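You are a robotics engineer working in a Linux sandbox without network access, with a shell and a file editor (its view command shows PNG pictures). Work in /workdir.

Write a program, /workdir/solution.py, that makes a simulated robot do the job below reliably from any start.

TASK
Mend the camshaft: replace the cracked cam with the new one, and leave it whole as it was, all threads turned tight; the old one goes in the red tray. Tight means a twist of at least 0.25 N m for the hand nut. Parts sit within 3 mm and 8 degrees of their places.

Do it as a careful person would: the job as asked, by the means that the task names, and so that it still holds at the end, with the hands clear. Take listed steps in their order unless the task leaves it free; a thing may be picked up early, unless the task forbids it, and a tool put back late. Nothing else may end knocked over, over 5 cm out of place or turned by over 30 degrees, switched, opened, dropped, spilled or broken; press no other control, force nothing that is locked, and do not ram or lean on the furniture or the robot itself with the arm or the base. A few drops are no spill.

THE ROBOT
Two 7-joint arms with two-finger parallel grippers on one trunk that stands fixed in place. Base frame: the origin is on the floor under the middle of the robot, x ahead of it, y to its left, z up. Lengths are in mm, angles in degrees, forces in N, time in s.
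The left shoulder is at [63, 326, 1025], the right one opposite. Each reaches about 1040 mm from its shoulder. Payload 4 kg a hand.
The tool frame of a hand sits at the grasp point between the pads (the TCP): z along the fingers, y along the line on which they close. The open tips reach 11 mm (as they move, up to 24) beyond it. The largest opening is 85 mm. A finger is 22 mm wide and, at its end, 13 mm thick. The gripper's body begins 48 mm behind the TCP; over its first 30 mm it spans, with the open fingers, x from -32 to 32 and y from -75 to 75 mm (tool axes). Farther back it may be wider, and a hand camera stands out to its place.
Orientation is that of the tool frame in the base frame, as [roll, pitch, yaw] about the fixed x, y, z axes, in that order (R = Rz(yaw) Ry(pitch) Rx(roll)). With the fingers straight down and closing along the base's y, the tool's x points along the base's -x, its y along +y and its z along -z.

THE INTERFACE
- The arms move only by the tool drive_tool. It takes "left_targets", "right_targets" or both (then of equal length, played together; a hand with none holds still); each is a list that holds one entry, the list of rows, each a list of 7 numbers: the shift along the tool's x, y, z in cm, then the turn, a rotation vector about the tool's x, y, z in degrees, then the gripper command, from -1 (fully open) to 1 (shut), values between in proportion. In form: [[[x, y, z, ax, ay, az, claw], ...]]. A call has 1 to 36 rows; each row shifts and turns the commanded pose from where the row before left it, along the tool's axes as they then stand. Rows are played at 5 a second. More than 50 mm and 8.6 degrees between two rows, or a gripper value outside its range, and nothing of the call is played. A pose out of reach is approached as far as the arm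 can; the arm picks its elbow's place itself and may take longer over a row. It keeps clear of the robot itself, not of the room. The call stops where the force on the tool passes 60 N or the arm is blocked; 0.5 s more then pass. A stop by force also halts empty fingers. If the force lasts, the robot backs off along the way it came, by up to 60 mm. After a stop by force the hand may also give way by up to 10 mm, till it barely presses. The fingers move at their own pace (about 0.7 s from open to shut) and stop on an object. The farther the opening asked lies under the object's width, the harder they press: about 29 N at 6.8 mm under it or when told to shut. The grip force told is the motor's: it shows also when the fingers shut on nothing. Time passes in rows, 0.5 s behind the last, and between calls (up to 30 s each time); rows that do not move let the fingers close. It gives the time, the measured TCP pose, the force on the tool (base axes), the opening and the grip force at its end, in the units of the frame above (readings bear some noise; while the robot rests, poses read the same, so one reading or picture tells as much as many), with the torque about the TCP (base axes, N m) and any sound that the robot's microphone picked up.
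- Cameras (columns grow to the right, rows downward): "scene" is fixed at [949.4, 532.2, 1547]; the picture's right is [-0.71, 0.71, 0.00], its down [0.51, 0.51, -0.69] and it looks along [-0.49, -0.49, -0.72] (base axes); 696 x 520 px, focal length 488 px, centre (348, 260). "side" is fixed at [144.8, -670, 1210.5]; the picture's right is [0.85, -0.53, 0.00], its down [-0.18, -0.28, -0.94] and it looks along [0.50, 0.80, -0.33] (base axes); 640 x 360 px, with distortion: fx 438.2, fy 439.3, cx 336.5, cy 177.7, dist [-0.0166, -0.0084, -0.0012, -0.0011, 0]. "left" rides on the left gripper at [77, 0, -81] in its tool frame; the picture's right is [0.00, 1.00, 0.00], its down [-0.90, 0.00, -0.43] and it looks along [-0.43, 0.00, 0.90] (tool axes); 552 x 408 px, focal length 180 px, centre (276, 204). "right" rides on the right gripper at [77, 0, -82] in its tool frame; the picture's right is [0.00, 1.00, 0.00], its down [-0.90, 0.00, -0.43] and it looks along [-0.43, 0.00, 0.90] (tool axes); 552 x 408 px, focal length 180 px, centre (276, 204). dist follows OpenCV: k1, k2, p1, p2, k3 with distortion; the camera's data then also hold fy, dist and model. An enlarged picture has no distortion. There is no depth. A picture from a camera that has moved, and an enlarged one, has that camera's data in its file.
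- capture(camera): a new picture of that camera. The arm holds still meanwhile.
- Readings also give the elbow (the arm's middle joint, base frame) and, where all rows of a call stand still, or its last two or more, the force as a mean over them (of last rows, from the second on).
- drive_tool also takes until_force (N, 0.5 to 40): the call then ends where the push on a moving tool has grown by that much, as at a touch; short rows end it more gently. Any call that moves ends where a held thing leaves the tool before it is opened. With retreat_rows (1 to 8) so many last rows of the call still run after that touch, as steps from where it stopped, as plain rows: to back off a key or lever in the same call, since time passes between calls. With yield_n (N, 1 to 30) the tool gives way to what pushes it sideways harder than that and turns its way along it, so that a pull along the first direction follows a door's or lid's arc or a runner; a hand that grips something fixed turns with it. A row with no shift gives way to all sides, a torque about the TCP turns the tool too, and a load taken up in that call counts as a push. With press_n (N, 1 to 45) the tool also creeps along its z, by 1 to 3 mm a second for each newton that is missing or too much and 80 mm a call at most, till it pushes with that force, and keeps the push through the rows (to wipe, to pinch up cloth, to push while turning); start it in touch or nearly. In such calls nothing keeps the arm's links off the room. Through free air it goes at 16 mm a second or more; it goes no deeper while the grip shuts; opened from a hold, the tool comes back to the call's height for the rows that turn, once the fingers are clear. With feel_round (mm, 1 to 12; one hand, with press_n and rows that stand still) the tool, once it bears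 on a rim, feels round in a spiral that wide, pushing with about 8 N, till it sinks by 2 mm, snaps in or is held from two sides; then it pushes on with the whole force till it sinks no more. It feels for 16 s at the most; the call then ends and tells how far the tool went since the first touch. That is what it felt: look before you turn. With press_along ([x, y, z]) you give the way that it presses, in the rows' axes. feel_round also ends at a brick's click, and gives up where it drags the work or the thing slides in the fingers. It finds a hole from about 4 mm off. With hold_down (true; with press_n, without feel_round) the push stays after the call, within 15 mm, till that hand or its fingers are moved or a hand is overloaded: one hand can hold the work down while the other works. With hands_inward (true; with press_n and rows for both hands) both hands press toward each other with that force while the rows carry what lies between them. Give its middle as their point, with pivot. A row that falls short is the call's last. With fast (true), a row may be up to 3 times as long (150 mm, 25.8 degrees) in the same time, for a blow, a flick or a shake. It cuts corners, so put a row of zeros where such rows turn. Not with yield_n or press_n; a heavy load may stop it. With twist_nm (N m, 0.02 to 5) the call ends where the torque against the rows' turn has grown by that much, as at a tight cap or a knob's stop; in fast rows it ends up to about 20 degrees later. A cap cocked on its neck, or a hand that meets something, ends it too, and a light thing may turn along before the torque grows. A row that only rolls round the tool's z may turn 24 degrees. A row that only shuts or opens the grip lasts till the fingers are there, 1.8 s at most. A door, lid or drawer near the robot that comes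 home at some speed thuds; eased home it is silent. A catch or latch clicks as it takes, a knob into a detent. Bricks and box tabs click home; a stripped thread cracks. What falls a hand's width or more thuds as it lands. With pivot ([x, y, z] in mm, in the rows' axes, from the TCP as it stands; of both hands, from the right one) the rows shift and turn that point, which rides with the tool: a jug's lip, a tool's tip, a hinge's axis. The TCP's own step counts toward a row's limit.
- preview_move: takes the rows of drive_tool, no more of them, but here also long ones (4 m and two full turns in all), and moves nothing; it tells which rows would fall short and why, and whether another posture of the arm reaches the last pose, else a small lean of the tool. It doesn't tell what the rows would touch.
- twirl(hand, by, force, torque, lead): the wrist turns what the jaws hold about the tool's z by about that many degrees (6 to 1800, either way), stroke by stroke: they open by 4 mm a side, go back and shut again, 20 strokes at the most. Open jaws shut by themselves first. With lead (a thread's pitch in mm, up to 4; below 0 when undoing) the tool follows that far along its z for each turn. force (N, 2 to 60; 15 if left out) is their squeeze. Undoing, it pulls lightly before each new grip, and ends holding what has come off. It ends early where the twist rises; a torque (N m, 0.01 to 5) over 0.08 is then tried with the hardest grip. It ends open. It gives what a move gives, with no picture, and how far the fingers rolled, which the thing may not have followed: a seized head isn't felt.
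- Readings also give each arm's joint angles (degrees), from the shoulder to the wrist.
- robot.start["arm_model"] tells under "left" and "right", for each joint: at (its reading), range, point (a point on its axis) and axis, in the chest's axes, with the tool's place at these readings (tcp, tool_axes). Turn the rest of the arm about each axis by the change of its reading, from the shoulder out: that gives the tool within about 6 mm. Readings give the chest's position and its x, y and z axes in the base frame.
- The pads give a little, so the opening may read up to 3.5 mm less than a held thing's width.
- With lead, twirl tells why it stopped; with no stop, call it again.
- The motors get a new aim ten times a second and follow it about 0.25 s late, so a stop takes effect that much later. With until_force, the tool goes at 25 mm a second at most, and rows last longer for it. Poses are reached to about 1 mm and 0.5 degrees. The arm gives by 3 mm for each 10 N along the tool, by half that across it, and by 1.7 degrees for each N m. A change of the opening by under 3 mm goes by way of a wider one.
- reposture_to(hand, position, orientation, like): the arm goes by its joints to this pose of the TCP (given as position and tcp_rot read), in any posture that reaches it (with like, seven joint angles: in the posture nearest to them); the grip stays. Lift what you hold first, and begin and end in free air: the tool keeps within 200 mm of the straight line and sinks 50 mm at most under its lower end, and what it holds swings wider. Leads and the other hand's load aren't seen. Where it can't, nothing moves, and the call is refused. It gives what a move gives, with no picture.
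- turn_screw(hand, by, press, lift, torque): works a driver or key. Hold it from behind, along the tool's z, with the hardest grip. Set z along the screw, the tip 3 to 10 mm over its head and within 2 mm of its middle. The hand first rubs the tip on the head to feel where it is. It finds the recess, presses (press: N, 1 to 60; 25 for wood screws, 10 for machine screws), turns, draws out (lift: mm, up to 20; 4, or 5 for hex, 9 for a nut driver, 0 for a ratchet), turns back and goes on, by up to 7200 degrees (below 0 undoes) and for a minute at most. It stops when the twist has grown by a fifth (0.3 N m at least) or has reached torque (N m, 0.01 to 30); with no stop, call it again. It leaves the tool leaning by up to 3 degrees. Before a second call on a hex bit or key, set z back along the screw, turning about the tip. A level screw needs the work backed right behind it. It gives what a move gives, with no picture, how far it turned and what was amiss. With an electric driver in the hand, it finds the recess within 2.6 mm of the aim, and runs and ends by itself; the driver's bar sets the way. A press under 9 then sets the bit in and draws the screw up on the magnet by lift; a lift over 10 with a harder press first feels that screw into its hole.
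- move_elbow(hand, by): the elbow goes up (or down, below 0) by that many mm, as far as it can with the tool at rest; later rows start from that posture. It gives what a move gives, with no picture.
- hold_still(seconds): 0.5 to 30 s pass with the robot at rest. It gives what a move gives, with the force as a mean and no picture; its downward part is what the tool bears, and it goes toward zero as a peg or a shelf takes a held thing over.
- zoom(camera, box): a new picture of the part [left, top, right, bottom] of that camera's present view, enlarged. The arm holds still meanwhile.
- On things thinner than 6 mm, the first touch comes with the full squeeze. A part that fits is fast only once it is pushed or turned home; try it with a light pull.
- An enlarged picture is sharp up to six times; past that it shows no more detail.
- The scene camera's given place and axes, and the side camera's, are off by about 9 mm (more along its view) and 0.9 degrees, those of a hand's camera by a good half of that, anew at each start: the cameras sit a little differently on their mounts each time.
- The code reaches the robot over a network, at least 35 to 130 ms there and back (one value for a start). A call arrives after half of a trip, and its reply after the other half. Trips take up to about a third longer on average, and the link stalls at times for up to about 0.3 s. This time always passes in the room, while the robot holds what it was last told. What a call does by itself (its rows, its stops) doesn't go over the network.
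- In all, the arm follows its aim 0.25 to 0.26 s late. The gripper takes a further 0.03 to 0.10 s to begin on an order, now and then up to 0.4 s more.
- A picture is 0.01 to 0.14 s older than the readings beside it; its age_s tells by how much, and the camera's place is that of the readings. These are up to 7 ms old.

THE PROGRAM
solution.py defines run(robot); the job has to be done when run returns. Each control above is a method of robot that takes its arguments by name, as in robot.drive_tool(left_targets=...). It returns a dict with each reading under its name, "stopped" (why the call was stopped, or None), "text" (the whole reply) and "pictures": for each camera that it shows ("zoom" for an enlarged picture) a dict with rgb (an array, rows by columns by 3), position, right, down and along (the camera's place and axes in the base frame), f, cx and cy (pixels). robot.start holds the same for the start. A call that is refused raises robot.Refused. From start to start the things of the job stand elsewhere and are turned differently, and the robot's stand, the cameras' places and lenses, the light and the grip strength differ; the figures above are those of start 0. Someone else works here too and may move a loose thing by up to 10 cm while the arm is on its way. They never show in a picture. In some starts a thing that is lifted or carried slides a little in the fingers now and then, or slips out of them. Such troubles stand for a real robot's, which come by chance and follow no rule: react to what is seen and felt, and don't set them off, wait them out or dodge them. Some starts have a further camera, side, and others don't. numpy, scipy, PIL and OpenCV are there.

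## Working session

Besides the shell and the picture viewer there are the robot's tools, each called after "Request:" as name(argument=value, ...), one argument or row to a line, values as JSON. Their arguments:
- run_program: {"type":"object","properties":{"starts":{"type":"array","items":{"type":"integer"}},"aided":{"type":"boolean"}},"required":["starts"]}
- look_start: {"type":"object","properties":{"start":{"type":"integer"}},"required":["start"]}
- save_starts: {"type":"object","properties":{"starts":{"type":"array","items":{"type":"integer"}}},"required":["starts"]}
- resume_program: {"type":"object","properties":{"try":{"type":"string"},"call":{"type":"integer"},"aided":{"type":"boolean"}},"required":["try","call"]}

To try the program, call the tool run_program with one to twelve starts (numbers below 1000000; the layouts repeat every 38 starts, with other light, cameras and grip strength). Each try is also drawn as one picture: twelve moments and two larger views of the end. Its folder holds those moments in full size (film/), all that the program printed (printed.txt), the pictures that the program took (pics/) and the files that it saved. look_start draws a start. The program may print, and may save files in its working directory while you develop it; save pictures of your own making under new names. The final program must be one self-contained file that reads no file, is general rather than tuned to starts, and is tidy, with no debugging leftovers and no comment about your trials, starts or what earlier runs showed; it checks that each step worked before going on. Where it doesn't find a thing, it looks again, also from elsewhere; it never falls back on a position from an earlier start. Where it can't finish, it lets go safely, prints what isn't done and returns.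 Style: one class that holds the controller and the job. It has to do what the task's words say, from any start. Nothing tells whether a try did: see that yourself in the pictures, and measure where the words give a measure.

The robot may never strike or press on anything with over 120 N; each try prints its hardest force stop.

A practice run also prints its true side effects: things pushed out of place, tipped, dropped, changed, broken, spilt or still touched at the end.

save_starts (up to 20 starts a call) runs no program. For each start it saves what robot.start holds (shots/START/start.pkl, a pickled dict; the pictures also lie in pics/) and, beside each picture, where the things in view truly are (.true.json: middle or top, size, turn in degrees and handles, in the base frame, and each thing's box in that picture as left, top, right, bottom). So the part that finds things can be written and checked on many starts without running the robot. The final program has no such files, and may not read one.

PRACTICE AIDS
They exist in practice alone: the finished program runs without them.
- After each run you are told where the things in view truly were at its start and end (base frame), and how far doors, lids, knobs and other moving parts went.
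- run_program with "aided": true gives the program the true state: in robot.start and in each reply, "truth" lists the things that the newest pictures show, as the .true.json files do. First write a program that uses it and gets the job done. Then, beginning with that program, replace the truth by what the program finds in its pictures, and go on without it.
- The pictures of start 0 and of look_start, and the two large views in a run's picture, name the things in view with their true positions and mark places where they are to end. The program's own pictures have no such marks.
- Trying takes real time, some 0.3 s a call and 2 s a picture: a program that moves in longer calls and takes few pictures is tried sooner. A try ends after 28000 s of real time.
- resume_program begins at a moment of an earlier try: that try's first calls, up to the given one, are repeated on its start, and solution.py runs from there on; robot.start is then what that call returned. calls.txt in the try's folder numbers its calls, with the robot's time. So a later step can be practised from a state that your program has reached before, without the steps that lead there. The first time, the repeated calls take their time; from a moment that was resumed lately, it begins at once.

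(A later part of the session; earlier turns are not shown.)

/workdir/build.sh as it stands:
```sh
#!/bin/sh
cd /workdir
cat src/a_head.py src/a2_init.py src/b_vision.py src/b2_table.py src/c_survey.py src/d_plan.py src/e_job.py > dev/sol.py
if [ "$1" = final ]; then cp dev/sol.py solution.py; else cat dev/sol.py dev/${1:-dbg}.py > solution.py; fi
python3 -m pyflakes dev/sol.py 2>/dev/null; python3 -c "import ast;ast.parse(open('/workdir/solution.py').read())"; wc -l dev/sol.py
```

```bash
cd /workdir && ./build.sh && echo DROPS=3 >> solution.py && cat dev/dbg.py
```

```text
1551 dev/sol.py


import pickle as _pk, time as _tm, traceback as _tb
np.set_printoptions(precision=1, suppress=True, linewidth=200)
DROPS=0
class Dev(CamshaftRepair):
    LOG=[]; N=0; TRUTH=None; DROPPED=[]
    def say(s,*a):
        line=f"[{s.now['time']:.0f} #{s.N}] "+' '.join(str(x) for x in a)
        open('trace.txt','a').write(line+'\n')
    def snap(s):
        s.now.pop('pictures',None)
        return _pk.loads(_pk.dumps({k:v for k,v in s.__dict__.items() if k not in('robot','cells','room','inland','say','first')}))
    def step(s):
        s.LOG.append(('state',s.N,s.snap()))
        try: return super().step()
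        except Exception as e:
            s.say('EXC',repr(e), '' if isinstance(e,RuntimeError) else _tb.format_exc()[-600:]); raise
    def attempt(s,f,*a):
        import io,contextlib
        with contextlib.redirect_stdout(io.StringIO()) as o: r=super().attempt(f,*a)
        if not r: s.SET=getattr(s,'SET',[])+[o.getvalue()[9:].strip()[:40]]
        return r
    def call(s,control,**a):
        try: r=super().call(control,**a)
        except s.robot.Refused as e:
            s.say('REFUSED',control,e); raise
        if control=='twirl': s.say(control,a.get('by'),a['hand'],r.get('fingers rolled'),r['stopped'],np.array(r[a['hand']+'_position']),r[a['hand']+'_opening'],r.get('heard',''))
        elif control=='reposture_to': s.say(control,a['hand'],r['stopped'],r[a['hand']+'_joint angles'])
        elif control=='hold_still': s.say('  still',s.force(s.hand))
        elif r['stopped'] or 'heard' in r['text']: s.say('  stop',str(r['stopped']).replace('the force on the tool changed by as much as was asked','TOUCH').split('; the commanded')[0],np.array(r[s.hand+'_position']),r[s.hand+'_force'],r[s.hand+'_opening'],r.get('heard',''))
        return r
    def look(s,point,size,hand=None):
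        z=s.robot.zoom
        class R:
            def zoom(_,**a):
                r=z(**a); Dev.TRUTH=r.get('truth'); return r
        keep,s.robot=s.robot,R()
        try: v=super().look(point,size,hand)
        finally: s.robot=keep
        Dev.VIEW=v; return v
    def calibrate(s,h):
        super().calibrate(h); s.say('cal',h,s.base,round(s.nose,1),s.mount[h],s.tone[h])
    def transfer(s,p,w):
        s.say('== transfer',p['name'],p['where'],'->',w,s.place_of(p)[0]-s.base,round(bearing(s.place_of(p)[1][:,0]))); return super().transfer(p,w)
    def rescue(s,p):
        s.say('== rescue',p['name'],p['pose'][0]-s.base,'axis',p['pose'][1][:,2].round(2).tolist()); return super().rescue(p)
    def engage(s,h,f,g):
        r=super().engage(h,f,g); s.say('engage',h,f,r,*([] if r else [g[min(1,len(g)-1)][0],g[0][1][:,2].round(2).tolist(),s.now[h+'_joint angles'],s.posture(h,g[min(1,len(g)-1)],f)])); return r
    def pick(s,p,t,w):
        s.say('pick',p['name'],'z',t[1][:,2].round(2).tolist(),'az',round(facing(t[1])),w); r=super().pick(p,t,w); s.say('picked',r,s.now[s.hand+'_opening'],s.now[s.hand+'_finger_force'],s.now[s.hand+'_joint angles']); return r
    def lay(s,g,w):
        s.say('lay',w,g[0]-s.base,round(bearing(g[1][:,0])),round(g[1][2,2],2)); return super().lay(g,w)
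    def slide(s,f):
        r=super().slide(f); s.say('slide to',round(f-s.table,1),r,s.carried()[0]-s.base); return r
    def bear_down(s,f):
        r=super().bear_down(f); s.say('bear_down',round(f-s.table,1),'rests at',round(r,1)); return r
    def spot_tray(s,v):
        r=super().spot_tray(v); s.LOG.append(('tray',s.N,v,r)); s.say('tray',r and (r[0]-s.base,round(bearing(r[1][:,0])))); return r
    def fit_held(s,v,p,g,t):
        r=super().fit_held(v,p,g,t); s.LOG.append(('held',s.N,v,p['name'],g,t,r))
        s.say('fit_held',p['name'],'q',round(r[1],2),'shift',r[0][0]-g[0],'rot',rotvec(r[0][1]@g[1].T)); return r
    def sight(s,p,g):
        r=super().sight(p,g); s.LOG.append(('rest',s.N,Dev.VIEW,p['name'],g,(p['where'],Dev.TRUTH),r))
        s.say('sight',p['name'],p['where'],'q',round(r[1],2),r[0][0]-s.base,'shift',r[0][0]-g[0],'axis',r[0][1][:,2].round(2).tolist()); return r
    def overlook(s,*a):
        r=super().overlook(*a); s.say('overlook',a,len(r)); s.LOG.append(('over',s.N,r,Dev.TRUTH)); return r
    def travel(s,goal):
        if DROPS and s.held:
            rng=s.__dict__.setdefault('rng',np.random.default_rng(int(abs(s.base[0]*1e4))))
            name=s.held['name']; stops=[s.aim[s.hand]]+s.route(goal)
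            poses=[p for a,b in zip(stops,stops[1:]) for p in s.path(s.hand,a,b,40.,8.,True)][:34]
            high=[k for k,p in enumerate(poses) if compose(p,s.hold)[0][2]>s.table+45]
            if high and len(Dev.DROPPED)<DROPS and Dev.DROPPED.count(name)<1 and rng.random()<{'spacer tube':0.6,'hand nut':0.3}.get(name,0.15):
                Dev.DROPPED.append(name)
                rows=s.rows(s.hand,poses); k=int(rng.choice(high)); claw=1-2*min(s.span+25,85)/85
                rows=rows[:k+2]+[[0.]*7]
                for r in rows[max(k-1,0):]: r[6]=claw
                s.claw[s.hand]=claw
                s.call('drive_tool',**{s.hand+'_targets':[rows]}); s.aim[s.hand]=s.pose(s.hand)
                s.say('#### DROP',name,s.carried()[0]-s.base); s.check_hold('left the tool')
        return super().travel(goal)
    def feel_round(s):
        super().feel_round(); s.say('feel_round',s.carried()[0]-s.base)

class Count:
    def __init__(s,r): s.r=r; s.start=r.start; s.Refused=r.Refused
    def __getattr__(s,k):
        f=getattr(s.r,k)
        def g(**a):
            Dev.N+=1; r=f(**a)
            if k=='preview_move' and 'every row is in reach' not in r['text']: open('trace.txt','a').write(f"   #{Dev.N} preview: {r['text'][:400]!r}\n")
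            return r
        return g

def finish(x):
    try:
        x.run()
    except Exception: x.say(_tb.format_exc()); print('CRASH',_tb.format_exc()[-150:])
    finally:
        import collections; print(dict(collections.Counter(getattr(x,'SET',[]))))
        _pk.dump(dict(log=Dev.LOG,maps=(x.cells,x.room,x.inland),end=x.snap(),first=x.first),open('log.pkl','wb'))

def run(robot):
    finish(Dev(Count(robot)))
```

Request:
run_program(
  starts=[144,166,182,204],
  aided=true,
)

```text
start 144: the program ran to its end; ended at 1096 s after 303 calls; force stops 0; side effects: none; picture: runs/029_start144/film.png
truly, at the start (base frame, mm): cam middle [276.0, 617.0, 748.0], turned -133.0 degrees; spacer tube middle [414.0, 484.0, 816.0], turned -45.0 degrees; cam middle [405.0, 476.0, 854.0], turned -45.0 degrees; bearing bush middle [414.0, 484.0, 870.0], turned -45.0 degrees; hand nut middle [414.0, 484.0, 890.0], turned -45.0 degrees; cracked cam middle [405.0, 476.0, 778.0], turned -45.0 degrees; worn tray top [647.0, 289.0, 744.0], turned -53.0 degrees
truly, at the end (base frame, mm): cam middle [405.0, 475.0, 778.0], turned -45.0 degrees; spacer tube middle [413.0, 485.0, 816.0], turned -46.0 degrees; cam middle [405.0, 476.0, 854.0], turned -45.0 degrees; bearing bush middle [414.0, 485.0, 870.0], turned -49.0 degrees; hand nut middle [414.0, 484.0, 890.0], turned 6.0 degrees; cracked cam middle [633.0, 286.0, 752.0], turned -95.0 degrees; worn tray top [647.0, 289.0, 744.0], turned -53.0 degrees
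Done: the new cam is in, the hand nut is tight and the cracked cam lies in the tray.
{'the hand nut slipped out of the fingers': 1}

start 166: the program ran to its end; ended at 1595 s after 451 calls; force stops 0; side effects: none; picture: runs/029_start166/film.png
truly, at the start (base frame, mm): cam middle [361.0, 546.0, 748.0], turned 10.0 degrees; spacer tube middle [449.0, 449.0, 816.0], turned -45.0 degrees; cam middle [440.0, 440.0, 854.0], turned -45.0 degrees; bearing bush middle [449.0, 449.0, 870.0], turned -45.0 degrees; hand nut middle [449.0, 449.0, 890.0], turned -45.0 degrees; cracked cam middle [440.0, 440.0, 778.0], turned -45.0 degrees; worn tray top [697.0, 208.0, 744.0], turned -62.0 degrees
truly, at the end (base frame, mm): cam middle [440.0, 440.0, 778.0], turned -45.0 degrees; spacer tube middle [449.0, 449.0, 816.0], turned -163.0 degrees; cam middle [441.0, 440.0, 854.0], turned 135.0 degrees; bearing bush middle [449.0, 448.0, 870.0], turned 141.0 degrees; hand nut middle [449.0, 449.0, 890.0], turned -174.0 degrees; cracked cam middle [690.0, 211.0, 752.0], turned -105.0 degrees; worn tray top [697.0, 208.0, 744.0], turned -62.0 degrees
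Done: the new cam is in, the hand nut is tight and the cracked cam lies in the tray.
{'the hand nut slipped out of the fingers': 2, 'the spacer tube slipped out of the finge': 1, 'the upper cam slipped out of the fingers': 1}

start 182: the program ran to its end; ended at 1645 s after 813 calls; force stops 0; side effects: none; picture: runs/029_start182/film.png
truly, at the start (base frame, mm): cam middle [276.0, 617.0, 748.0], turned -133.0 degrees; spacer tube middle [414.0, 484.0, 816.0], turned -45.0 degrees; cam middle [405.0, 476.0, 854.0], turned -45.0 degrees; bearing bush middle [414.0, 484.0, 870.0], turned -45.0 degrees; hand nut middle [414.0, 484.0, 890.0], turned -45.0 degrees; cracked cam middle [405.0, 476.0, 778.0], turned -45.0 degrees; worn tray top [647.0, 289.0, 744.0], turned -53.0 degrees
truly, at the end (base frame, mm): 
Not done: the new cam is not on the shaft.
Not done: the spacer tube is not on the shaft.
Not done: the upper cam is not on the shaft.
Not done: the bearing bush is not on the shaft.
Not done: the hand nut is not on the shaft.
Not done: the hand nut is not tight.
{'the hand nut slipped out of the fingers': 1, 'the spacer tube slipped out of the finge': 1, 'neither hand can take the new cam to the': 14}

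start 204: the program ran to its end; ended at 1196 s after 315 calls; force stops 0; side effects: none; picture: runs/029_start204/film.png
truly, at the start (base frame, mm): cam middle [361.0, 546.0, 748.0], turned 10.0 degrees; spacer tube middle [449.0, 449.0, 816.0], turned -45.0 degrees; cam middle [440.0, 440.0, 854.0], turned -45.0 degrees; bearing bush middle [449.0, 449.0, 870.0], turned -45.0 degrees; hand nut middle [449.0, 449.0, 890.0], turned -45.0 degrees; cracked cam middle [440.0, 440.0, 778.0], turned -45.0 degrees; worn tray top [697.0, 208.0, 744.0], turned -62.0 degrees; camshaft leaflet middle [578.0, 680.0, 873.0], turned -61.0 degrees
truly, at the end (base frame, mm): cam middle [441.0, 440.0, 778.0], turned -45.0 degrees; spacer tube middle [448.0, 449.0, 816.0], turned -43.0 degrees; cam middle [440.0, 440.0, 854.0], turned -45.0 degrees; bearing bush middle [450.0, 449.0, 870.0], turned 133.0 degrees; hand nut middle [449.0, 449.0, 890.0], turned 149.0 degrees; cracked cam middle [686.0, 213.0, 752.0], turned -105.0 degrees; worn tray top [697.0, 208.0, 744.0], turned -62.0 degrees
Done: the new cam is in, the hand nut is tight and the cracked cam lies in the tray.
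{'the hand nut slipped out of the fingers': 1, 'the fingers did not get hold of the bear': 1}
```

```bash
cd /workdir && ls runs/029_start182 && grep -n "" runs/029_start182/trace.txt | cut -c1-230 | sed -n 1,150p
```

```text
calls.txt
film
film.png
log.pkl
pics
printed.txt
solution.py
trace.txt
1:[14 #5] engage right True True
2:[34 #17] cal right [414.4 484.6 739.7] -135.1 [ 8.6 -5.2 -5.6  0.2  0.5 -0.3] [149. 149. 143.]
3:[42 #22] engage left False True
4:[62 #35] cal left [415.1 483.8 739.8] -134.9 [ 2.8 -1.5  1.8  0.1 -0.1 -0.2] [159. 161. 155.]
5:[62 #36] engage left False True
6:[69 #40] overlook (0,) 2
7:[69 #40] tray (array([ 236., -196.,    0.]), 129)
8:[69 #41] sight new cam None q 0.68 [-128.9  124.9    0. ] shift [-0.9  0.9  0. ] axis [0.0, -0.0, 1.0]
9:[69 #41] == transfer hand nut shaft -> table [  0.   0. 138.] -135
10:[109 #44] reposture_to left None [-34.4, 0.0, -10.7, 100.3, 0.1, 79.8, -1.4]
11:[109 #45] engage left False True
12:[109 #45] pick hand nut z [0.0, 0.0, -1.0] az 25 42.0
13:[178 #49] twirl -720 left -720.0 None [413.8 484.1 910.7] 61.0 
14:[249 #53] twirl -720 left -720.0 None [413.2 484.5 913.9] 60.5 
15:[319 #57] twirl -720 left -720.0 None [413.7 484.4 916.6] 60.6 
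16:[339 #61] twirl -720 left -230.0 it has come off its thread and is still held [413.8 483.4 920.1] 40.4 
17:[341 #63]   still [ 0.4  0.1 -0.4]
18:[343 #64] slide to 168.0 True [ -0.2   0.3 168.1]
19:[347 #65] picked True 40.4 40.3 [19.7, 25.3, 60.0, 108.3, -24.9, 60.8, -32.5]
20:[347 #65] lay table [ 96. -96.   0.] -155 1.0
21:[350 #66]   stop None [455.  441.7 931.6] [-0.1, -0.1, -0.3] 67.7 thud
22:[350 #66] #### DROP hand nut [ 38.5 -42.6 162.4]
23:[351 #67] EXC RuntimeError('the hand nut slipped out of the fingers') 
24:[362 #72] reposture_to left None [26.0, -25.7, -1.6, 122.4, 20.8, 77.3, -76.3]
25:[362 #73] engage left False True
26:[366 #77] overlook (np.float64(-34.440145599538674), False) 2
27:[366 #78] sight hand nut None q 0.64 [ 38.5 -40.7   8. ] shift [-1.5 -0.7  0. ] axis [-0.0, -0.0, 1.0]
28:[366 #78] == rescue hand nut [ 38.5 -40.7   8. ] axis [-0.0, -0.0, 1.0]
29:[366 #79] engage left False True
30:[366 #79] pick hand nut z [-0.37, 0.21, -0.91] az -30 42.0
31:[401 #82] sight hand nut astray q 0.62 [ 37.  -40.7   9.8] shift [-1.5 -0.   1.8] axis [-0.0, 0.01, 1.0]
32:[415 #88] picked True 41.6 41.0 [11.5, 48.2, 24.5, 89.1, -3.4, 65.6, 40.4]
33:[417 #90] fit_held hand nut q 0.71 shift [-0.2  0.9  0. ] rot [ 0.1 -0.1  0. ]
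34:[417 #91] lay table [ 96. -96.   0.] 37 1.0
35:[422 #93] fit_held hand nut q 0.79 shift [-0.6 -0.7  0.2] rot [0.1 0.  0. ]
36:[427 #95]   stop stopped in row 11 (left hand): TOUCH [515.5 388.9 771.4] [0.6, -0.4, 0.2] 41.6 
37:[427 #95] bear_down 0.0 rests at 0.1
38:[431 #98] sight hand nut table q 0.71 [ 97.2 -95.8  -0.3] shift [ 1.2  0.1 -0.3] axis [-0.0, -0.0, 1.0]
39:[431 #98] == transfer bearing bush shaft -> table [  0.   0. 122.] -135
40:[431 #99] engage left False True
41:[431 #99] pick bearing bush z [0.35, 0.35, -0.87] az 45 36.0
42:[448 #104]   still [-1.8  1.9  0.9]
43:[452 #105] slide to 168.0 True [  0.7  -0.5 167.8]
44:[452 #105] picked True 36.0 40.8 [52.1, 11.0, 72.1, 135.3, 11.7, 14.8, -38.5]
45:[452 #105] lay table [-36. 156.   0.] -105 1.0
46:[455 #107] fit_held bearing bush q 0.66 shift [ 0.1 -0.9 -0.1] rot [-0. -0. -0.]
47:[460 #109]   stop stopped in row 11 (left hand): TOUCH [377.4 637.3 766.9] [0.1, -0.3, 0.0] 36.0 
48:[460 #109] bear_down 0.0 rests at -0.1
49:[464 #112] sight bearing bush table q 0.67 [-35.7 156.5  -0. ] shift [ 0.3  0.5 -0. ] axis [-0.0, -0.0, 1.0]
50:[464 #112] == transfer upper cam shaft -> table [  0.   0. 106.] -135
51:[476 #117] reposture_to left None [-5.8, -18.8, -1.2, 122.7, 23.0, 54.7, -50.3]
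52:[476 #118] engage left False True
53:[476 #118] pick upper cam z [0.35, 0.35, -0.87] az 45 42.0
54:[487 #123]   still [-1.8  1.7  2.2]
55:[489 #125]   still [-1.6  1.8  2.1]
56:[492 #127]   still [-0.3  0.3 -0.2]
57:[496 #128] slide to 168.0 True [  0.4  -0.1 167.9]
58:[496 #128] picked True 41.5 40.7 [-9.2, 6.1, 1.0, 134.0, 49.5, 22.0, -78.6]
59:[496 #128] lay table [-156.  252.    0.] -85 1.0
60:[501 #130] fit_held upper cam q 0.63 shift [-0.  -1.3 -0.1] rot [-0.  -0.  -0.6]
61:[506 #132]   stop stopped in row 11 (left hand): TOUCH [258.5 732.7 766.5] [-0.5, 0.3, 0.1] 41.5 
62:[506 #132] bear_down 0.0 rests at 0.1
63:[510 #135] sight upper cam table q 0.77 [-156.3  252.2   -0. ] shift [-0.3  0.2 -0. ] axis [-0.0, 0.0, 1.0]
64:[510 #135] == transfer spacer tube shaft -> table [ 0.  0. 46.] -135
65:[525 #140] reposture_to left None [-47.8, -16.8, 0.3, 121.5, -27.5, 59.1, 63.7]
66:[525 #141] engage left False True
67:[525 #141] pick spacer tube z [0.5, -0.04, -0.87] az -5 30.0
68:[538 #146]   still [-0.2  2.3 -0.3]
69:[545 #147] slide to 168.0 True [  0.   -0.7 168. ]
70:[545 #147] picked True 29.4 39.0 [-42.7, 2.3, -2.3, 127.5, -38.8, 34.5, 75.0]
71:[545 #147] lay table [ 348. -108.    0.] -125 1.0
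72:[547 #148]   stop None [487.  459.6 959.6] [0.3, 0.3, -0.4] 55.1 thud, thud
73:[547 #148] #### DROP spacer tube [ 76.1 -24.5 151.4]
74:[548 #149] EXC RuntimeError('the spacer tube slipped out of the fingers') 
75:[548 #150] engage left False True
76:[554 #154] overlook (np.float64(-42.75654512213404), False) 2
77:[554 #155] sight spacer tube None q 0.23 [-148.5  217.2   -0. ] shift [-0.5  1.2 -0. ] axis [-0.0, -0.0, 1.0]
78:[554 #156] sight spacer tube None q 0.0 [-40.3 128.1  -0. ] shift [-4.3  0.1 -0. ] axis [-0.0, 0.0, 1.0]
79:[554 #157] sight spacer tube None q 0.6 [364.6 -74.7  15. ] shift [-0.9 -1.5 -0. ] axis [-0.98, 0.18, 0.0]
80:[554 #157] == rescue spacer tube [364.6 -74.7  15. ] axis [-0.98, 0.18, 0.0]
81:[554 #158] engage left False True
82:[554 #158] pick spacer tube z [0.42, -0.07, -0.91] az 170 30.0
83:[579 #161] sight spacer tube astray q 0.58 [363.5 -76.5  15. ] shift [-1.1 -1.8  0. ] axis [-0.98, 0.18, 0.0]
84:[589 #165] picked True 28.8 40.8 [-18.6, 50.2, -11.0, 85.6, -3.7, 21.8, -153.2]
85:[589 #166] fit_held spacer tube q 0.58 shift [-0.1  0.  -0.2] rot [-0.  -0.   0.5]
86:[589 #167] lay table [ 348.2 -108.3    0. ] 33 1.0
87:[606 #170] fit_held spacer tube q 0.54 shift [ 3.  -0.1  0.1] rot [-0.1  0.1  0. ]
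88:[611 #172]   stop stopped in row 12 (left hand): TOUCH [748.1 367.2 800.6] [0.4, -0.1, 1.0] 28.8 
89:[611 #172] bear_down 0.0 rests at -1.5
90:[615 #175] sight spacer tube table q 0.61 [ 348.4 -108.6    0. ] shift [ 0.2 -0.4 -0. ] axis [-0.01, 0.01, 1.0]
91:[615 #175] == transfer cracked cam shaft -> tray [ 0.  0. 30.] -135
92:[627 #180] engage right True True
93:[627 #180] pick cracked cam z [0.47, 0.67, -0.57] az 55 42.0
94:[647 #186]   still [-1.2  0.4  0.2]
95:[655 #188] slide to 168.0 True [ -0.2  -0.5 167.8]
96:[655 #188] picked True 42.3 40.6 [88.8, 61.2, 42.3, 62.4, -57.3, 15.4, 21.2]
97:[655 #188] lay table [-252.  132.    0.] -95 1.0
98:[659 #190] fit_held cracked cam q 0.71 shift [1.2 0.1 0.3] rot [0.  0.  0.1]
99:[665 #192]   stop stopped in row 12 (right hand): TOUCH [162.5 605.7 764.6] [-0.1, -1.2, 0.5] 42.3 
100:[665 #192] bear_down 0.0 rests at 0.4
101:[668 #195] sight cracked cam table q 0.73 [-252.6  132.3    0. ] shift [-0.6  0.3  0. ] axis [0.0, -0.0, 1.0]
102:[668 #195] == transfer cracked cam table -> tray [-252.6  132.3    0. ] -95
103:[679 #200] engage left False True
104:[679 #200] pick cracked cam z [0.0, 0.0, -1.0] az 85 42.0
105:[685 #203] sight cracked cam table q 0.77 [-252.9  131.9   -0. ] shift [-0.3 -0.4 -0. ] axis [-0.0, 0.0, 1.0]
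106:[693 #207] picked True 41.6 40.7 [-57.0, 28.9, 17.9, 132.9, -24.5, 21.2, 10.6]
107:[693 #207] lay tray [ 236. -196.    4.] 175 1.0
108:[706 #210] tray (array([ 232., -196.,    0.]), 129)
109:[706 #211] fit_held cracked cam q 0.79 shift [ 0.1 -0.5 -0.9] rot [ 0.1  1.  -1. ]
110:[714 #213]   stop stopped in row 18 (left hand): TOUCH [651.1 287.5 768.1] [-0.2, -0.5, 0.3] 41.6 
111:[714 #213] bear_down 4.0 rests at -0.7
112:[718 #216] sight cracked cam tray q 0.76 [ 237.  -196.4    4. ] shift [ 1.  -0.4 -0. ] axis [0.0, 0.0, 1.0]
113:[718 #216] == transfer new cam table -> shaft [-128.9  124.9    0. ] 137
114:[718 #217] engage left False True
115:[718 #217] pick new cam z [0.0, 0.0, -1.0] az -43 42.0
116:[730 #220] sight new cam table q 0.79 [-128.8  125.     0.1] shift [0.1 0.1 0.1] axis [0.0, -0.0, 1.0]
117:[739 #224] picked True 41.7 40.3 [-55.7, 32.5, -6.2, 122.0, 7.9, 26.1, 86.3]
118:[739 #224] lay table [-204.   84.    0.] -125 1.0
119:[744 #226] fit_held new cam q 0.75 shift [ 0.1 -2.4 -0.5] rot [-0.9  0.7  0.2]
120:[749 #228]   stop stopped in row 11 (left hand): TOUCH [211.6 570.3 763.1] [-0.1, 0.5, -0.1] 41.7 
121:[749 #228] bear_down 0.0 rests at -0.2
122:[753 #231] sight new cam table q 0.79 [-203.3   85.4   -0. ] shift [ 0.7  1.4 -0. ] axis [0.0, 0.0, 1.0]
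123:[753 #231] == transfer new cam table -> shaft [-203.3   85.4    0. ] -125
124:[760 #236] REFUSED reposture_to it found no way there; nothing moved
125:   #237 preview: 'right hand would fall short: row 5, 6, 7, 8 (row 5: the arm would meet the other arm; short by 83.0 mm and 8.0 degrees; another posture of the arm reaches the last pose)'
126:[760 #237] engage right True False [207.3 559.5 763.8] [0.35, 0.74, -0.57] [79.7, 9.8, 76.7, 89.1, -9.7, 88.8, 13.6] [ 86.5  75.8   0.   50.7 -91.7 -17.5  79. ]
127:[760 #238] REFUSED reposture_to it found no way there; nothing moved
128:   #239 preview: 'right hand would fall short: row 5, 6, 7, 8 (row 5: the arm would meet the other arm; short by 133.0 mm and 13.0 degrees; another posture of the arm reaches the last pose)'
129:[760 #239] engage right True False [206.2 557.3 762.3] [0.37, 0.8, -0.47] [79.7, 9.8, 76.7, 89.1, -9.7, 88.8, 13.6] [ 87.2  76.7   0.   56.1 -57.7 -23.3  44.6]
130:[760 #240] REFUSED reposture_to it found no way there; nothing moved
131:[765 #241] reposture_to right None [15.2, 5.4, -0.8, 87.3, 0.1, 87.4, 0.7]
132:   #242 preview: 'right hand would fall short: row 5, 6, 7, 8 (row 5: the arm would meet the other arm; short by 88.0 mm and 7.0 degrees; another posture of the arm reaches the last pose)'
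133:[765 #242] engage right False False [207.3 559.5 763.8] [0.35, 0.74, -0.57] [15.2, 5.4, -0.8, 87.3, 0.1, 87.4, 0.7] [  86.5   75.8    0.    50.6   88.3   17.4 -101. ]
134:   #243 preview: 'right hand would fall short: row 5, 6, 7, 8 (row 5: the arm would meet the other arm; short by 137.0 mm and 13.0 degrees; another posture of the arm reaches the last pose)'
135:[765 #244] REFUSED reposture_to it found no way there; nothing moved
136:[766 #245] reposture_to right None [15.2, 5.4, -0.8, 87.3, 0.1, 87.4, 0.7]
137:   #246 preview: 'right hand would fall short: row 5, 6, 7, 8 (row 5: the arm would meet the other arm; short by 137.0 mm and 13.0 degrees; another posture of the arm reaches the last pose)'
138:[766 #246] engage right False False [206.2 557.3 762.3] [0.37, 0.8, -0.47] [15.2, 5.4, -0.8, 87.3, 0.1, 87.4, 0.7] [  87.2   76.7    0.    56.   121.9   23.2 -135. ]
139:[766 #247] REFUSED reposture_to it found no way there; nothing moved
140:   #248 preview: 'right hand would fall short: row 5, 6, 7, 8 (row 5: the arm would meet the other arm; short by 88.0 mm and 7.0 degrees; another posture of the arm reaches the last pose)'
141:[766 #248] engage right True False [207.3 559.5 763.8] [0.35, 0.74, -0.57] [15.2, 5.4, -0.8, 87.3, 0.1, 87.4, 0.7] [ 86.5  75.8   0.   50.7 -91.7 -17.5  79. ]
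142:[766 #249] REFUSED reposture_to it found no way there; nothing moved
143:   #250 preview: 'right hand would fall short: row 5, 6, 7, 8 (row 5: the arm would meet the other arm; short by 137.0 mm and 13.0 degrees; another posture of the arm reaches the last pose)'
144:[766 #250] engage right True False [206.2 557.3 762.3] [0.37, 0.8, -0.47] [15.2, 5.4, -0.8, 87.3, 0.1, 87.4, 0.7] [ 87.2  76.7   0.   56.1 -57.7 -23.3  44.6]
145:   #251 preview: 'right hand would fall short: row 5, 6, 7, 8 (row 5: the arm would meet the other arm; short by 88.0 mm and 7.0 degrees; another posture of the arm reaches the last pose)'
146:[766 #252] REFUSED reposture_to it found no way there; nothing moved
147:[768 #253] reposture_to right None [15.2, 5.4, -0.8, 87.3, 0.1, 87.4, 0.7]
148:   #254 preview: 'right hand would fall short: row 5, 6, 7, 8 (row 5: the arm would meet the other arm; short by 88.0 mm and 7.0 degrees; another posture of the arm reaches the last pose)'
149:[768 #254] engage right False False [207.3 559.5 763.8] [0.35, 0.74, -0.57] [15.2, 5.4, -0.8, 87.3, 0.1, 87.4, 0.7] [  86.5   75.8    0.    50.6   88.3   17.4 -101. ]
150:[768 #254] EXC RuntimeError('neither hand can take the new cam to the shaft') 
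```

View /workdir/runs/029_start182/film.png

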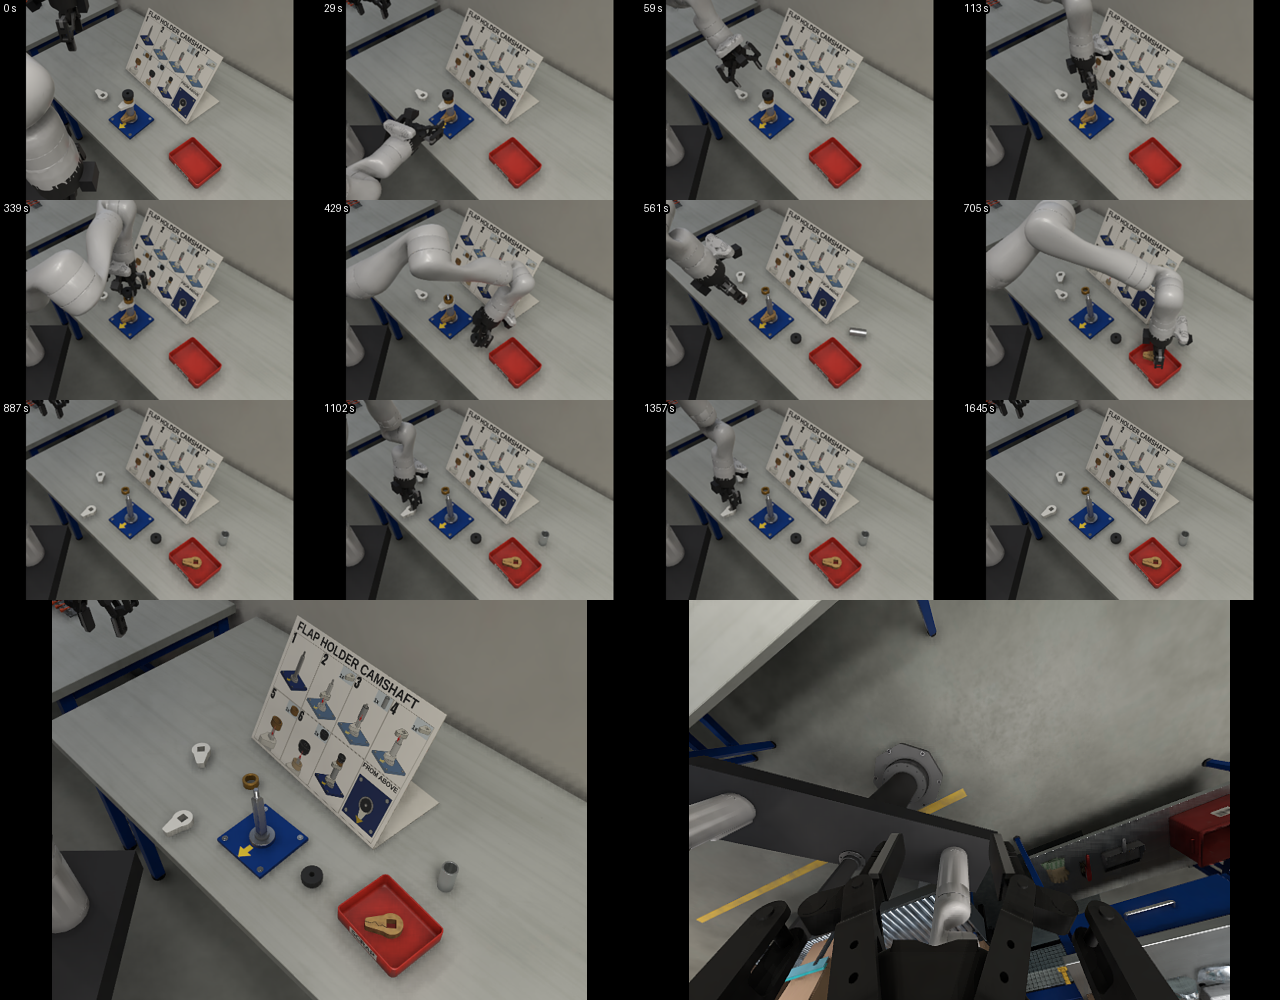

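```bash
cd /workdir && grep -v "preview\|REFUSED\|reposture_to" runs/029_start182/trace.txt | cut -c1-170 | sed -n 125,190p; cat dev/t25.py; cat dev/ed.py
```

```text
[766 #250] engage right True False [206.2 557.3 762.3] [0.37, 0.8, -0.47] [15.2, 5.4, -0.8, 87.3, 0.1, 87.4, 0.7] [ 87.2  76.7   0.   56.1 -57.7 -23.3  44.6]
[768 #254] engage right False False [207.3 559.5 763.8] [0.35, 0.74, -0.57] [15.2, 5.4, -0.8, 87.3, 0.1, 87.4, 0.7] [  86.5   75.8    0.    50.6   88.3   17.4 -101. ]
[768 #254] EXC RuntimeError('neither hand can take the new cam to the shaft') 
[768 #254] == rescue new cam [-203.3   85.4    0. ] axis [0.0, 0.0, 1.0]
[768 #255] engage left False True
[768 #255] pick new cam z [0.0, 0.0, -1.0] az 55 42.0
[785 #258] sight new cam astray q 0.79 [-203.1   85.4   -0. ] shift [ 0.2 -0.  -0. ] axis [0.0, 0.0, 1.0]
[794 #262] picked True 41.4 40.6 [-44.7, 27.8, 17.3, 136.1, -25.3, 19.2, 29.3]
[796 #264] fit_held new cam q 0.74 shift [-0.2 -0.7  0.1] rot [-0.1  0.1 -0.2]
[796 #265] lay table [-168.   48.    0.] -134 1.0
[803 #267] fit_held new cam q 0.75 shift [-0.3  0.3 -0. ] rot [-0.   0.1  0. ]
[808 #269]   stop stopped in row 10 (left hand): TOUCH [247.7 533.2 764.4] [0.2, -0.6, 0.4] 41.4 
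[808 #269] bear_down 0.0 rests at 0.3
[812 #272] sight new cam table q 0.75 [-167.1   48.6   -0. ] shift [ 0.9  0.6 -0. ] axis [0.0, 0.0, 1.0]
[812 #272] == transfer new cam table -> shaft [-167.1   48.6    0. ] -134
[819 #278] engage right True False [242.  523.5 763.8] [0.46, 0.68, -0.57] [15.2, 5.4, -0.8, 87.3, 0.1, 87.4, 0.7] [ 86.4  73.6   0.   56.3 -88.1 -24.6  69.2]
[819 #280] engage right True False [240.6 521.4 762.3] [0.5, 0.73, -0.47] [15.2, 5.4, -0.8, 87.3, 0.1, 87.4, 0.7] [ 87.4  75.1   0.   60.8 -65.2 -30.6  45.7]
[821 #284] engage right False False [242.  523.5 763.8] [0.46, 0.68, -0.57] [15.2, 5.4, -0.8, 87.3, 0.1, 87.4, 0.7] [  86.4   73.6    0.    56.3   91.9   24.5 -110.7]
[822 #288] engage right False False [240.6 521.4 762.3] [0.5, 0.73, -0.47] [15.2, 5.4, -0.8, 87.3, 0.1, 87.4, 0.7] [  87.4   75.1    0.    60.6  114.5   30.5 -134. ]
[822 #290] engage right True False [242.  523.5 763.8] [0.46, 0.68, -0.57] [15.2, 5.4, -0.8, 87.3, 0.1, 87.4, 0.7] [ 86.4  73.6   0.   56.3 -88.1 -24.6  69.2]
[822 #292] engage right True False [240.6 521.4 762.3] [0.5, 0.73, -0.47] [15.2, 5.4, -0.8, 87.3, 0.1, 87.4, 0.7] [ 87.4  75.1   0.   60.8 -65.2 -30.6  45.7]
[824 #296] engage right False False [242.  523.5 763.8] [0.46, 0.68, -0.57] [15.2, 5.4, -0.8, 87.3, 0.1, 87.4, 0.7] [  86.4   73.6    0.    56.3   91.9   24.5 -110.7]
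[824 #296] EXC RuntimeError('neither hand can take the new cam to the shaft') 
[824 #296] == rescue new cam [-167.1   48.6    0. ] axis [0.0, 0.0, 1.0]
[824 #297] engage left False True
[824 #297] pick new cam z [-0.08, -0.09, -0.99] az 46 42.0
[840 #300] sight new cam astray q 0.73 [-167.2   48.3   -0.1] shift [-0.1 -0.2 -0.1] axis [0.0, 0.0, 1.0]
[850 #304] picked True 41.6 40.9 [-31.5, 30.2, 21.1, 131.0, -20.8, 29.4, 23.8]
[852 #306] fit_held new cam q 0.69 shift [-0.  -1.6  0.2] rot [-0.1  0.1 -0.7]
[852 #307] lay table [-168.   48.    0.] -134 1.0
[857 #309] fit_held new cam q 0.72 shift [0.5 0.5 0. ] rot [-0.1  0.1 -0.1]
[862 #311]   stop stopped in row 11 (left hand): TOUCH [246.8 532.2 765.2] [0.2, 0.9, 0.7] 41.6 
[862 #311] bear_down 0.0 rests at 0.2
[866 #314] sight new cam table q 0.76 [-168.2   47.3   -0.1] shift [-0.2 -0.7 -0.1] axis [0.0, -0.0, 1.0]
[866 #314] == transfer new cam table -> shaft [-168.2   47.3    0. ] -134
[873 #320] engage right True False [240.9 522.3 763.8] [0.46, 0.68, -0.57] [15.2, 5.4, -0.8, 87.3, 0.1, 87.4, 0.7] [ 86.6  73.6   0.   56.6 -88.1 -24.9  68.9]
[873 #322] engage right True False [239.5 520.3 762.3] [0.5, 0.73, -0.47] [15.2, 5.4, -0.8, 87.3, 0.1, 87.4, 0.7] [ 87.6  75.    0.   61.  -65.6 -30.9  45.8]
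[874 #326] engage right False False [240.9 522.3 763.8] [0.46, 0.68, -0.57] [15.2, 5.4, -0.8, 87.3, 0.1, 87.4, 0.7] [  86.6   73.5    0.    56.5   91.8   24.9 -111. ]
[876 #330] engage right False False [239.5 520.3 762.3] [0.5, 0.73, -0.47] [15.2, 5.4, -0.8, 87.3, 0.1, 87.4, 0.7] [  87.6   75.     0.    60.8  114.1   30.9 -133.9]
[876 #332] engage right True False [240.9 522.3 763.8] [0.46, 0.68, -0.57] [15.2, 5.4, -0.8, 87.3, 0.1, 87.4, 0.7] [ 86.6  73.6   0.   56.6 -88.1 -24.9  68.9]
[876 #334] engage right True False [239.5 520.3 762.3] [0.5, 0.73, -0.47] [15.2, 5.4, -0.8, 87.3, 0.1, 87.4, 0.7] [ 87.6  75.    0.   61.  -65.6 -30.9  45.8]
[878 #338] engage right False False [240.9 522.3 763.8] [0.46, 0.68, -0.57] [15.2, 5.4, -0.8, 87.3, 0.1, 87.4, 0.7] [  86.6   73.5    0.    56.5   91.8   24.9 -111. ]
[878 #338] EXC RuntimeError('neither hand can take the new cam to the shaft') 
[878 #338] == rescue new cam [-168.2   47.3    0. ] axis [0.0, 0.0, 1.0]
[878 #339] engage left False True
[878 #339] pick new cam z [-0.09, -0.09, -0.99] az 46 42.0
[892 #342] sight new cam astray q 0.74 [-167.6   47.4   -0.1] shift [ 0.6  0.1 -0.1] axis [0.0, 0.0, 1.0]
[902 #346] picked True 41.4 40.7 [-29.3, 30.3, 23.5, 131.4, -22.6, 29.5, 25.4]
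[904 #348] fit_held new cam q 0.7 shift [ 0.2 -2.   0. ] rot [-0.1  0.1 -1.1]
[904 #349] lay table [-168.   48.    0.] -135 1.0
[910 #351] fit_held new cam q 0.69 shift [0.2 0.3 0.1] rot [-0.1  0.1 -0. ]
[915 #353]   stop stopped in row 11 (left hand): TOUCH [247.  532.9 764.9] [-0.4, -0.4, 0.5] 41.4 
[915 #353] bear_down 0.0 rests at 0.2
[919 #356] sight new cam table q 0.76 [-168.3   47.2   -0.1] shift [-0.3 -0.8 -0.1] axis [-0.0, 0.0, 1.0]
[919 #356] == transfer new cam table -> shaft [-168.3   47.2    0. ] -135
[925 #362] engage right True False [240.7 522.2 763.8] [0.47, 0.67, -0.57] [15.2, 5.4, -0.8, 87.3, 0.1, 87.4, 0.7] [ 86.7  73.7   0.   56.2 -88.9 -25.4  69.4]
[925 #364] engage right True False [239.3 520.2 762.3] [0.5, 0.72, -0.47] [15.2, 5.4, -0.8, 87.3, 0.1, 87.4, 0.7] [ 87.8  75.1   0.   60.7 -66.7 -31.2  46.6]
[927 #368] engage right False False [240.7 522.2 763.8] [0.47, 0.67, -0.57] [15.2, 5.4, -0.8, 87.3, 0.1, 87.4, 0.7] [  86.7   73.7    0.    56.2   90.9   25.4 -110.5]
[928 #372] engage right False False [239.3 520.2 762.3] [0.5, 0.72, -0.47] [15.2, 5.4, -0.8, 87.3, 0.1, 87.4, 0.7] [  87.8   75.1    0.    60.6  113.4   31.1 -133.6]
[928 #374] engage right True False [240.7 522.2 763.8] [0.47, 0.67, -0.57] [15.2, 5.4, -0.8, 87.3, 0.1, 87.4, 0.7] [ 86.7  73.7   0.   56.2 -88.9 -25.4  69.4]
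[928 #376] engage right True False [239.3 520.2 762.3] [0.5, 0.72, -0.47] [15.2, 5.4, -0.8, 87.3, 0.1, 87.4, 0.7] [ 87.8  75.1   0.   60.7 -66.7 -31.2  46.6]
[930 #380] engage right False False [240.7 522.2 763.8] [0.47, 0.67, -0.57] [15.2, 5.4, -0.8, 87.3, 0.1, 87.4, 0.7] [  86.7   73.7    0.    56.2   90.9   25.4 -110.5]
[930 #380] EXC RuntimeError('neither hand can take the new cam to the shaft') 
[930 #380] == rescue new cam [-168.3   47.2    0. ] axis [0.0, 0.0, 1.0]
[930 #381] engage left False True
[930 #381] pick new cam z [-0.09, -0.09, -0.99] az 45 42.0
import sys,pickle,glob,time; sys.path.insert(0,'/workdir/dev')
from t10 import *
from multiprocessing import Pool
def one(run):
    try: D=pickle.load(open(run+'/log.pkl','rb'))
    except Exception: return run,[]
    out=[]
    for st in [e[2] for e in D['log'] if e[0]=='state']+[D['end']]:
        if st['base'] is None: continue
        x=restore(D,st)
        if x.tray is None or x.held or any(p['where'] in(None,'astray') for p in x.parts) or not x.next_move(): continue
        part,where=x.next_move(); r=[]
        for w in (0,1):
            if w: del x.cramped
            else: x.cramped=lambda *a:False
            t=time.time(); p=next(x.plans(part,where),None); r.append(p and (p[0],p[1],p[2],round(p[3]),str(p[4]),(p[5][0]-x.base).round().tolist(),round(p[6])))
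        if r[0]!=r[1] or r[1] is None: out.append(f"{part['name']} {where} {r[0]} -> {r[1]} {time.time()-t:.1f}s")
    return run,out
if __name__=='__main__':
    for run,o in Pool(2).imap(one,sorted(r for a in sys.argv[1:] for r in glob.glob('/workdir/runs/'+a))):
        for l in o: print(run[-12:],l,flush=True)
def sub(path, old, new, n=1):
    path='/workdir/src/'+path
    s=open(path).read(); assert s.count(old)>=1, (path, old); assert n is None or s.count(old)==n,(path,old,s.count(old)); open(path,'w').write(s.replace(old,new))
def block(path, start, end, new):
    path='/workdir/src/'+path
    s=open(path).read(); i=s.index(start); j=len(s) if end is None else s.index(end,i+1); open(path,'w').write(s[:i]+new+s[j:])
```

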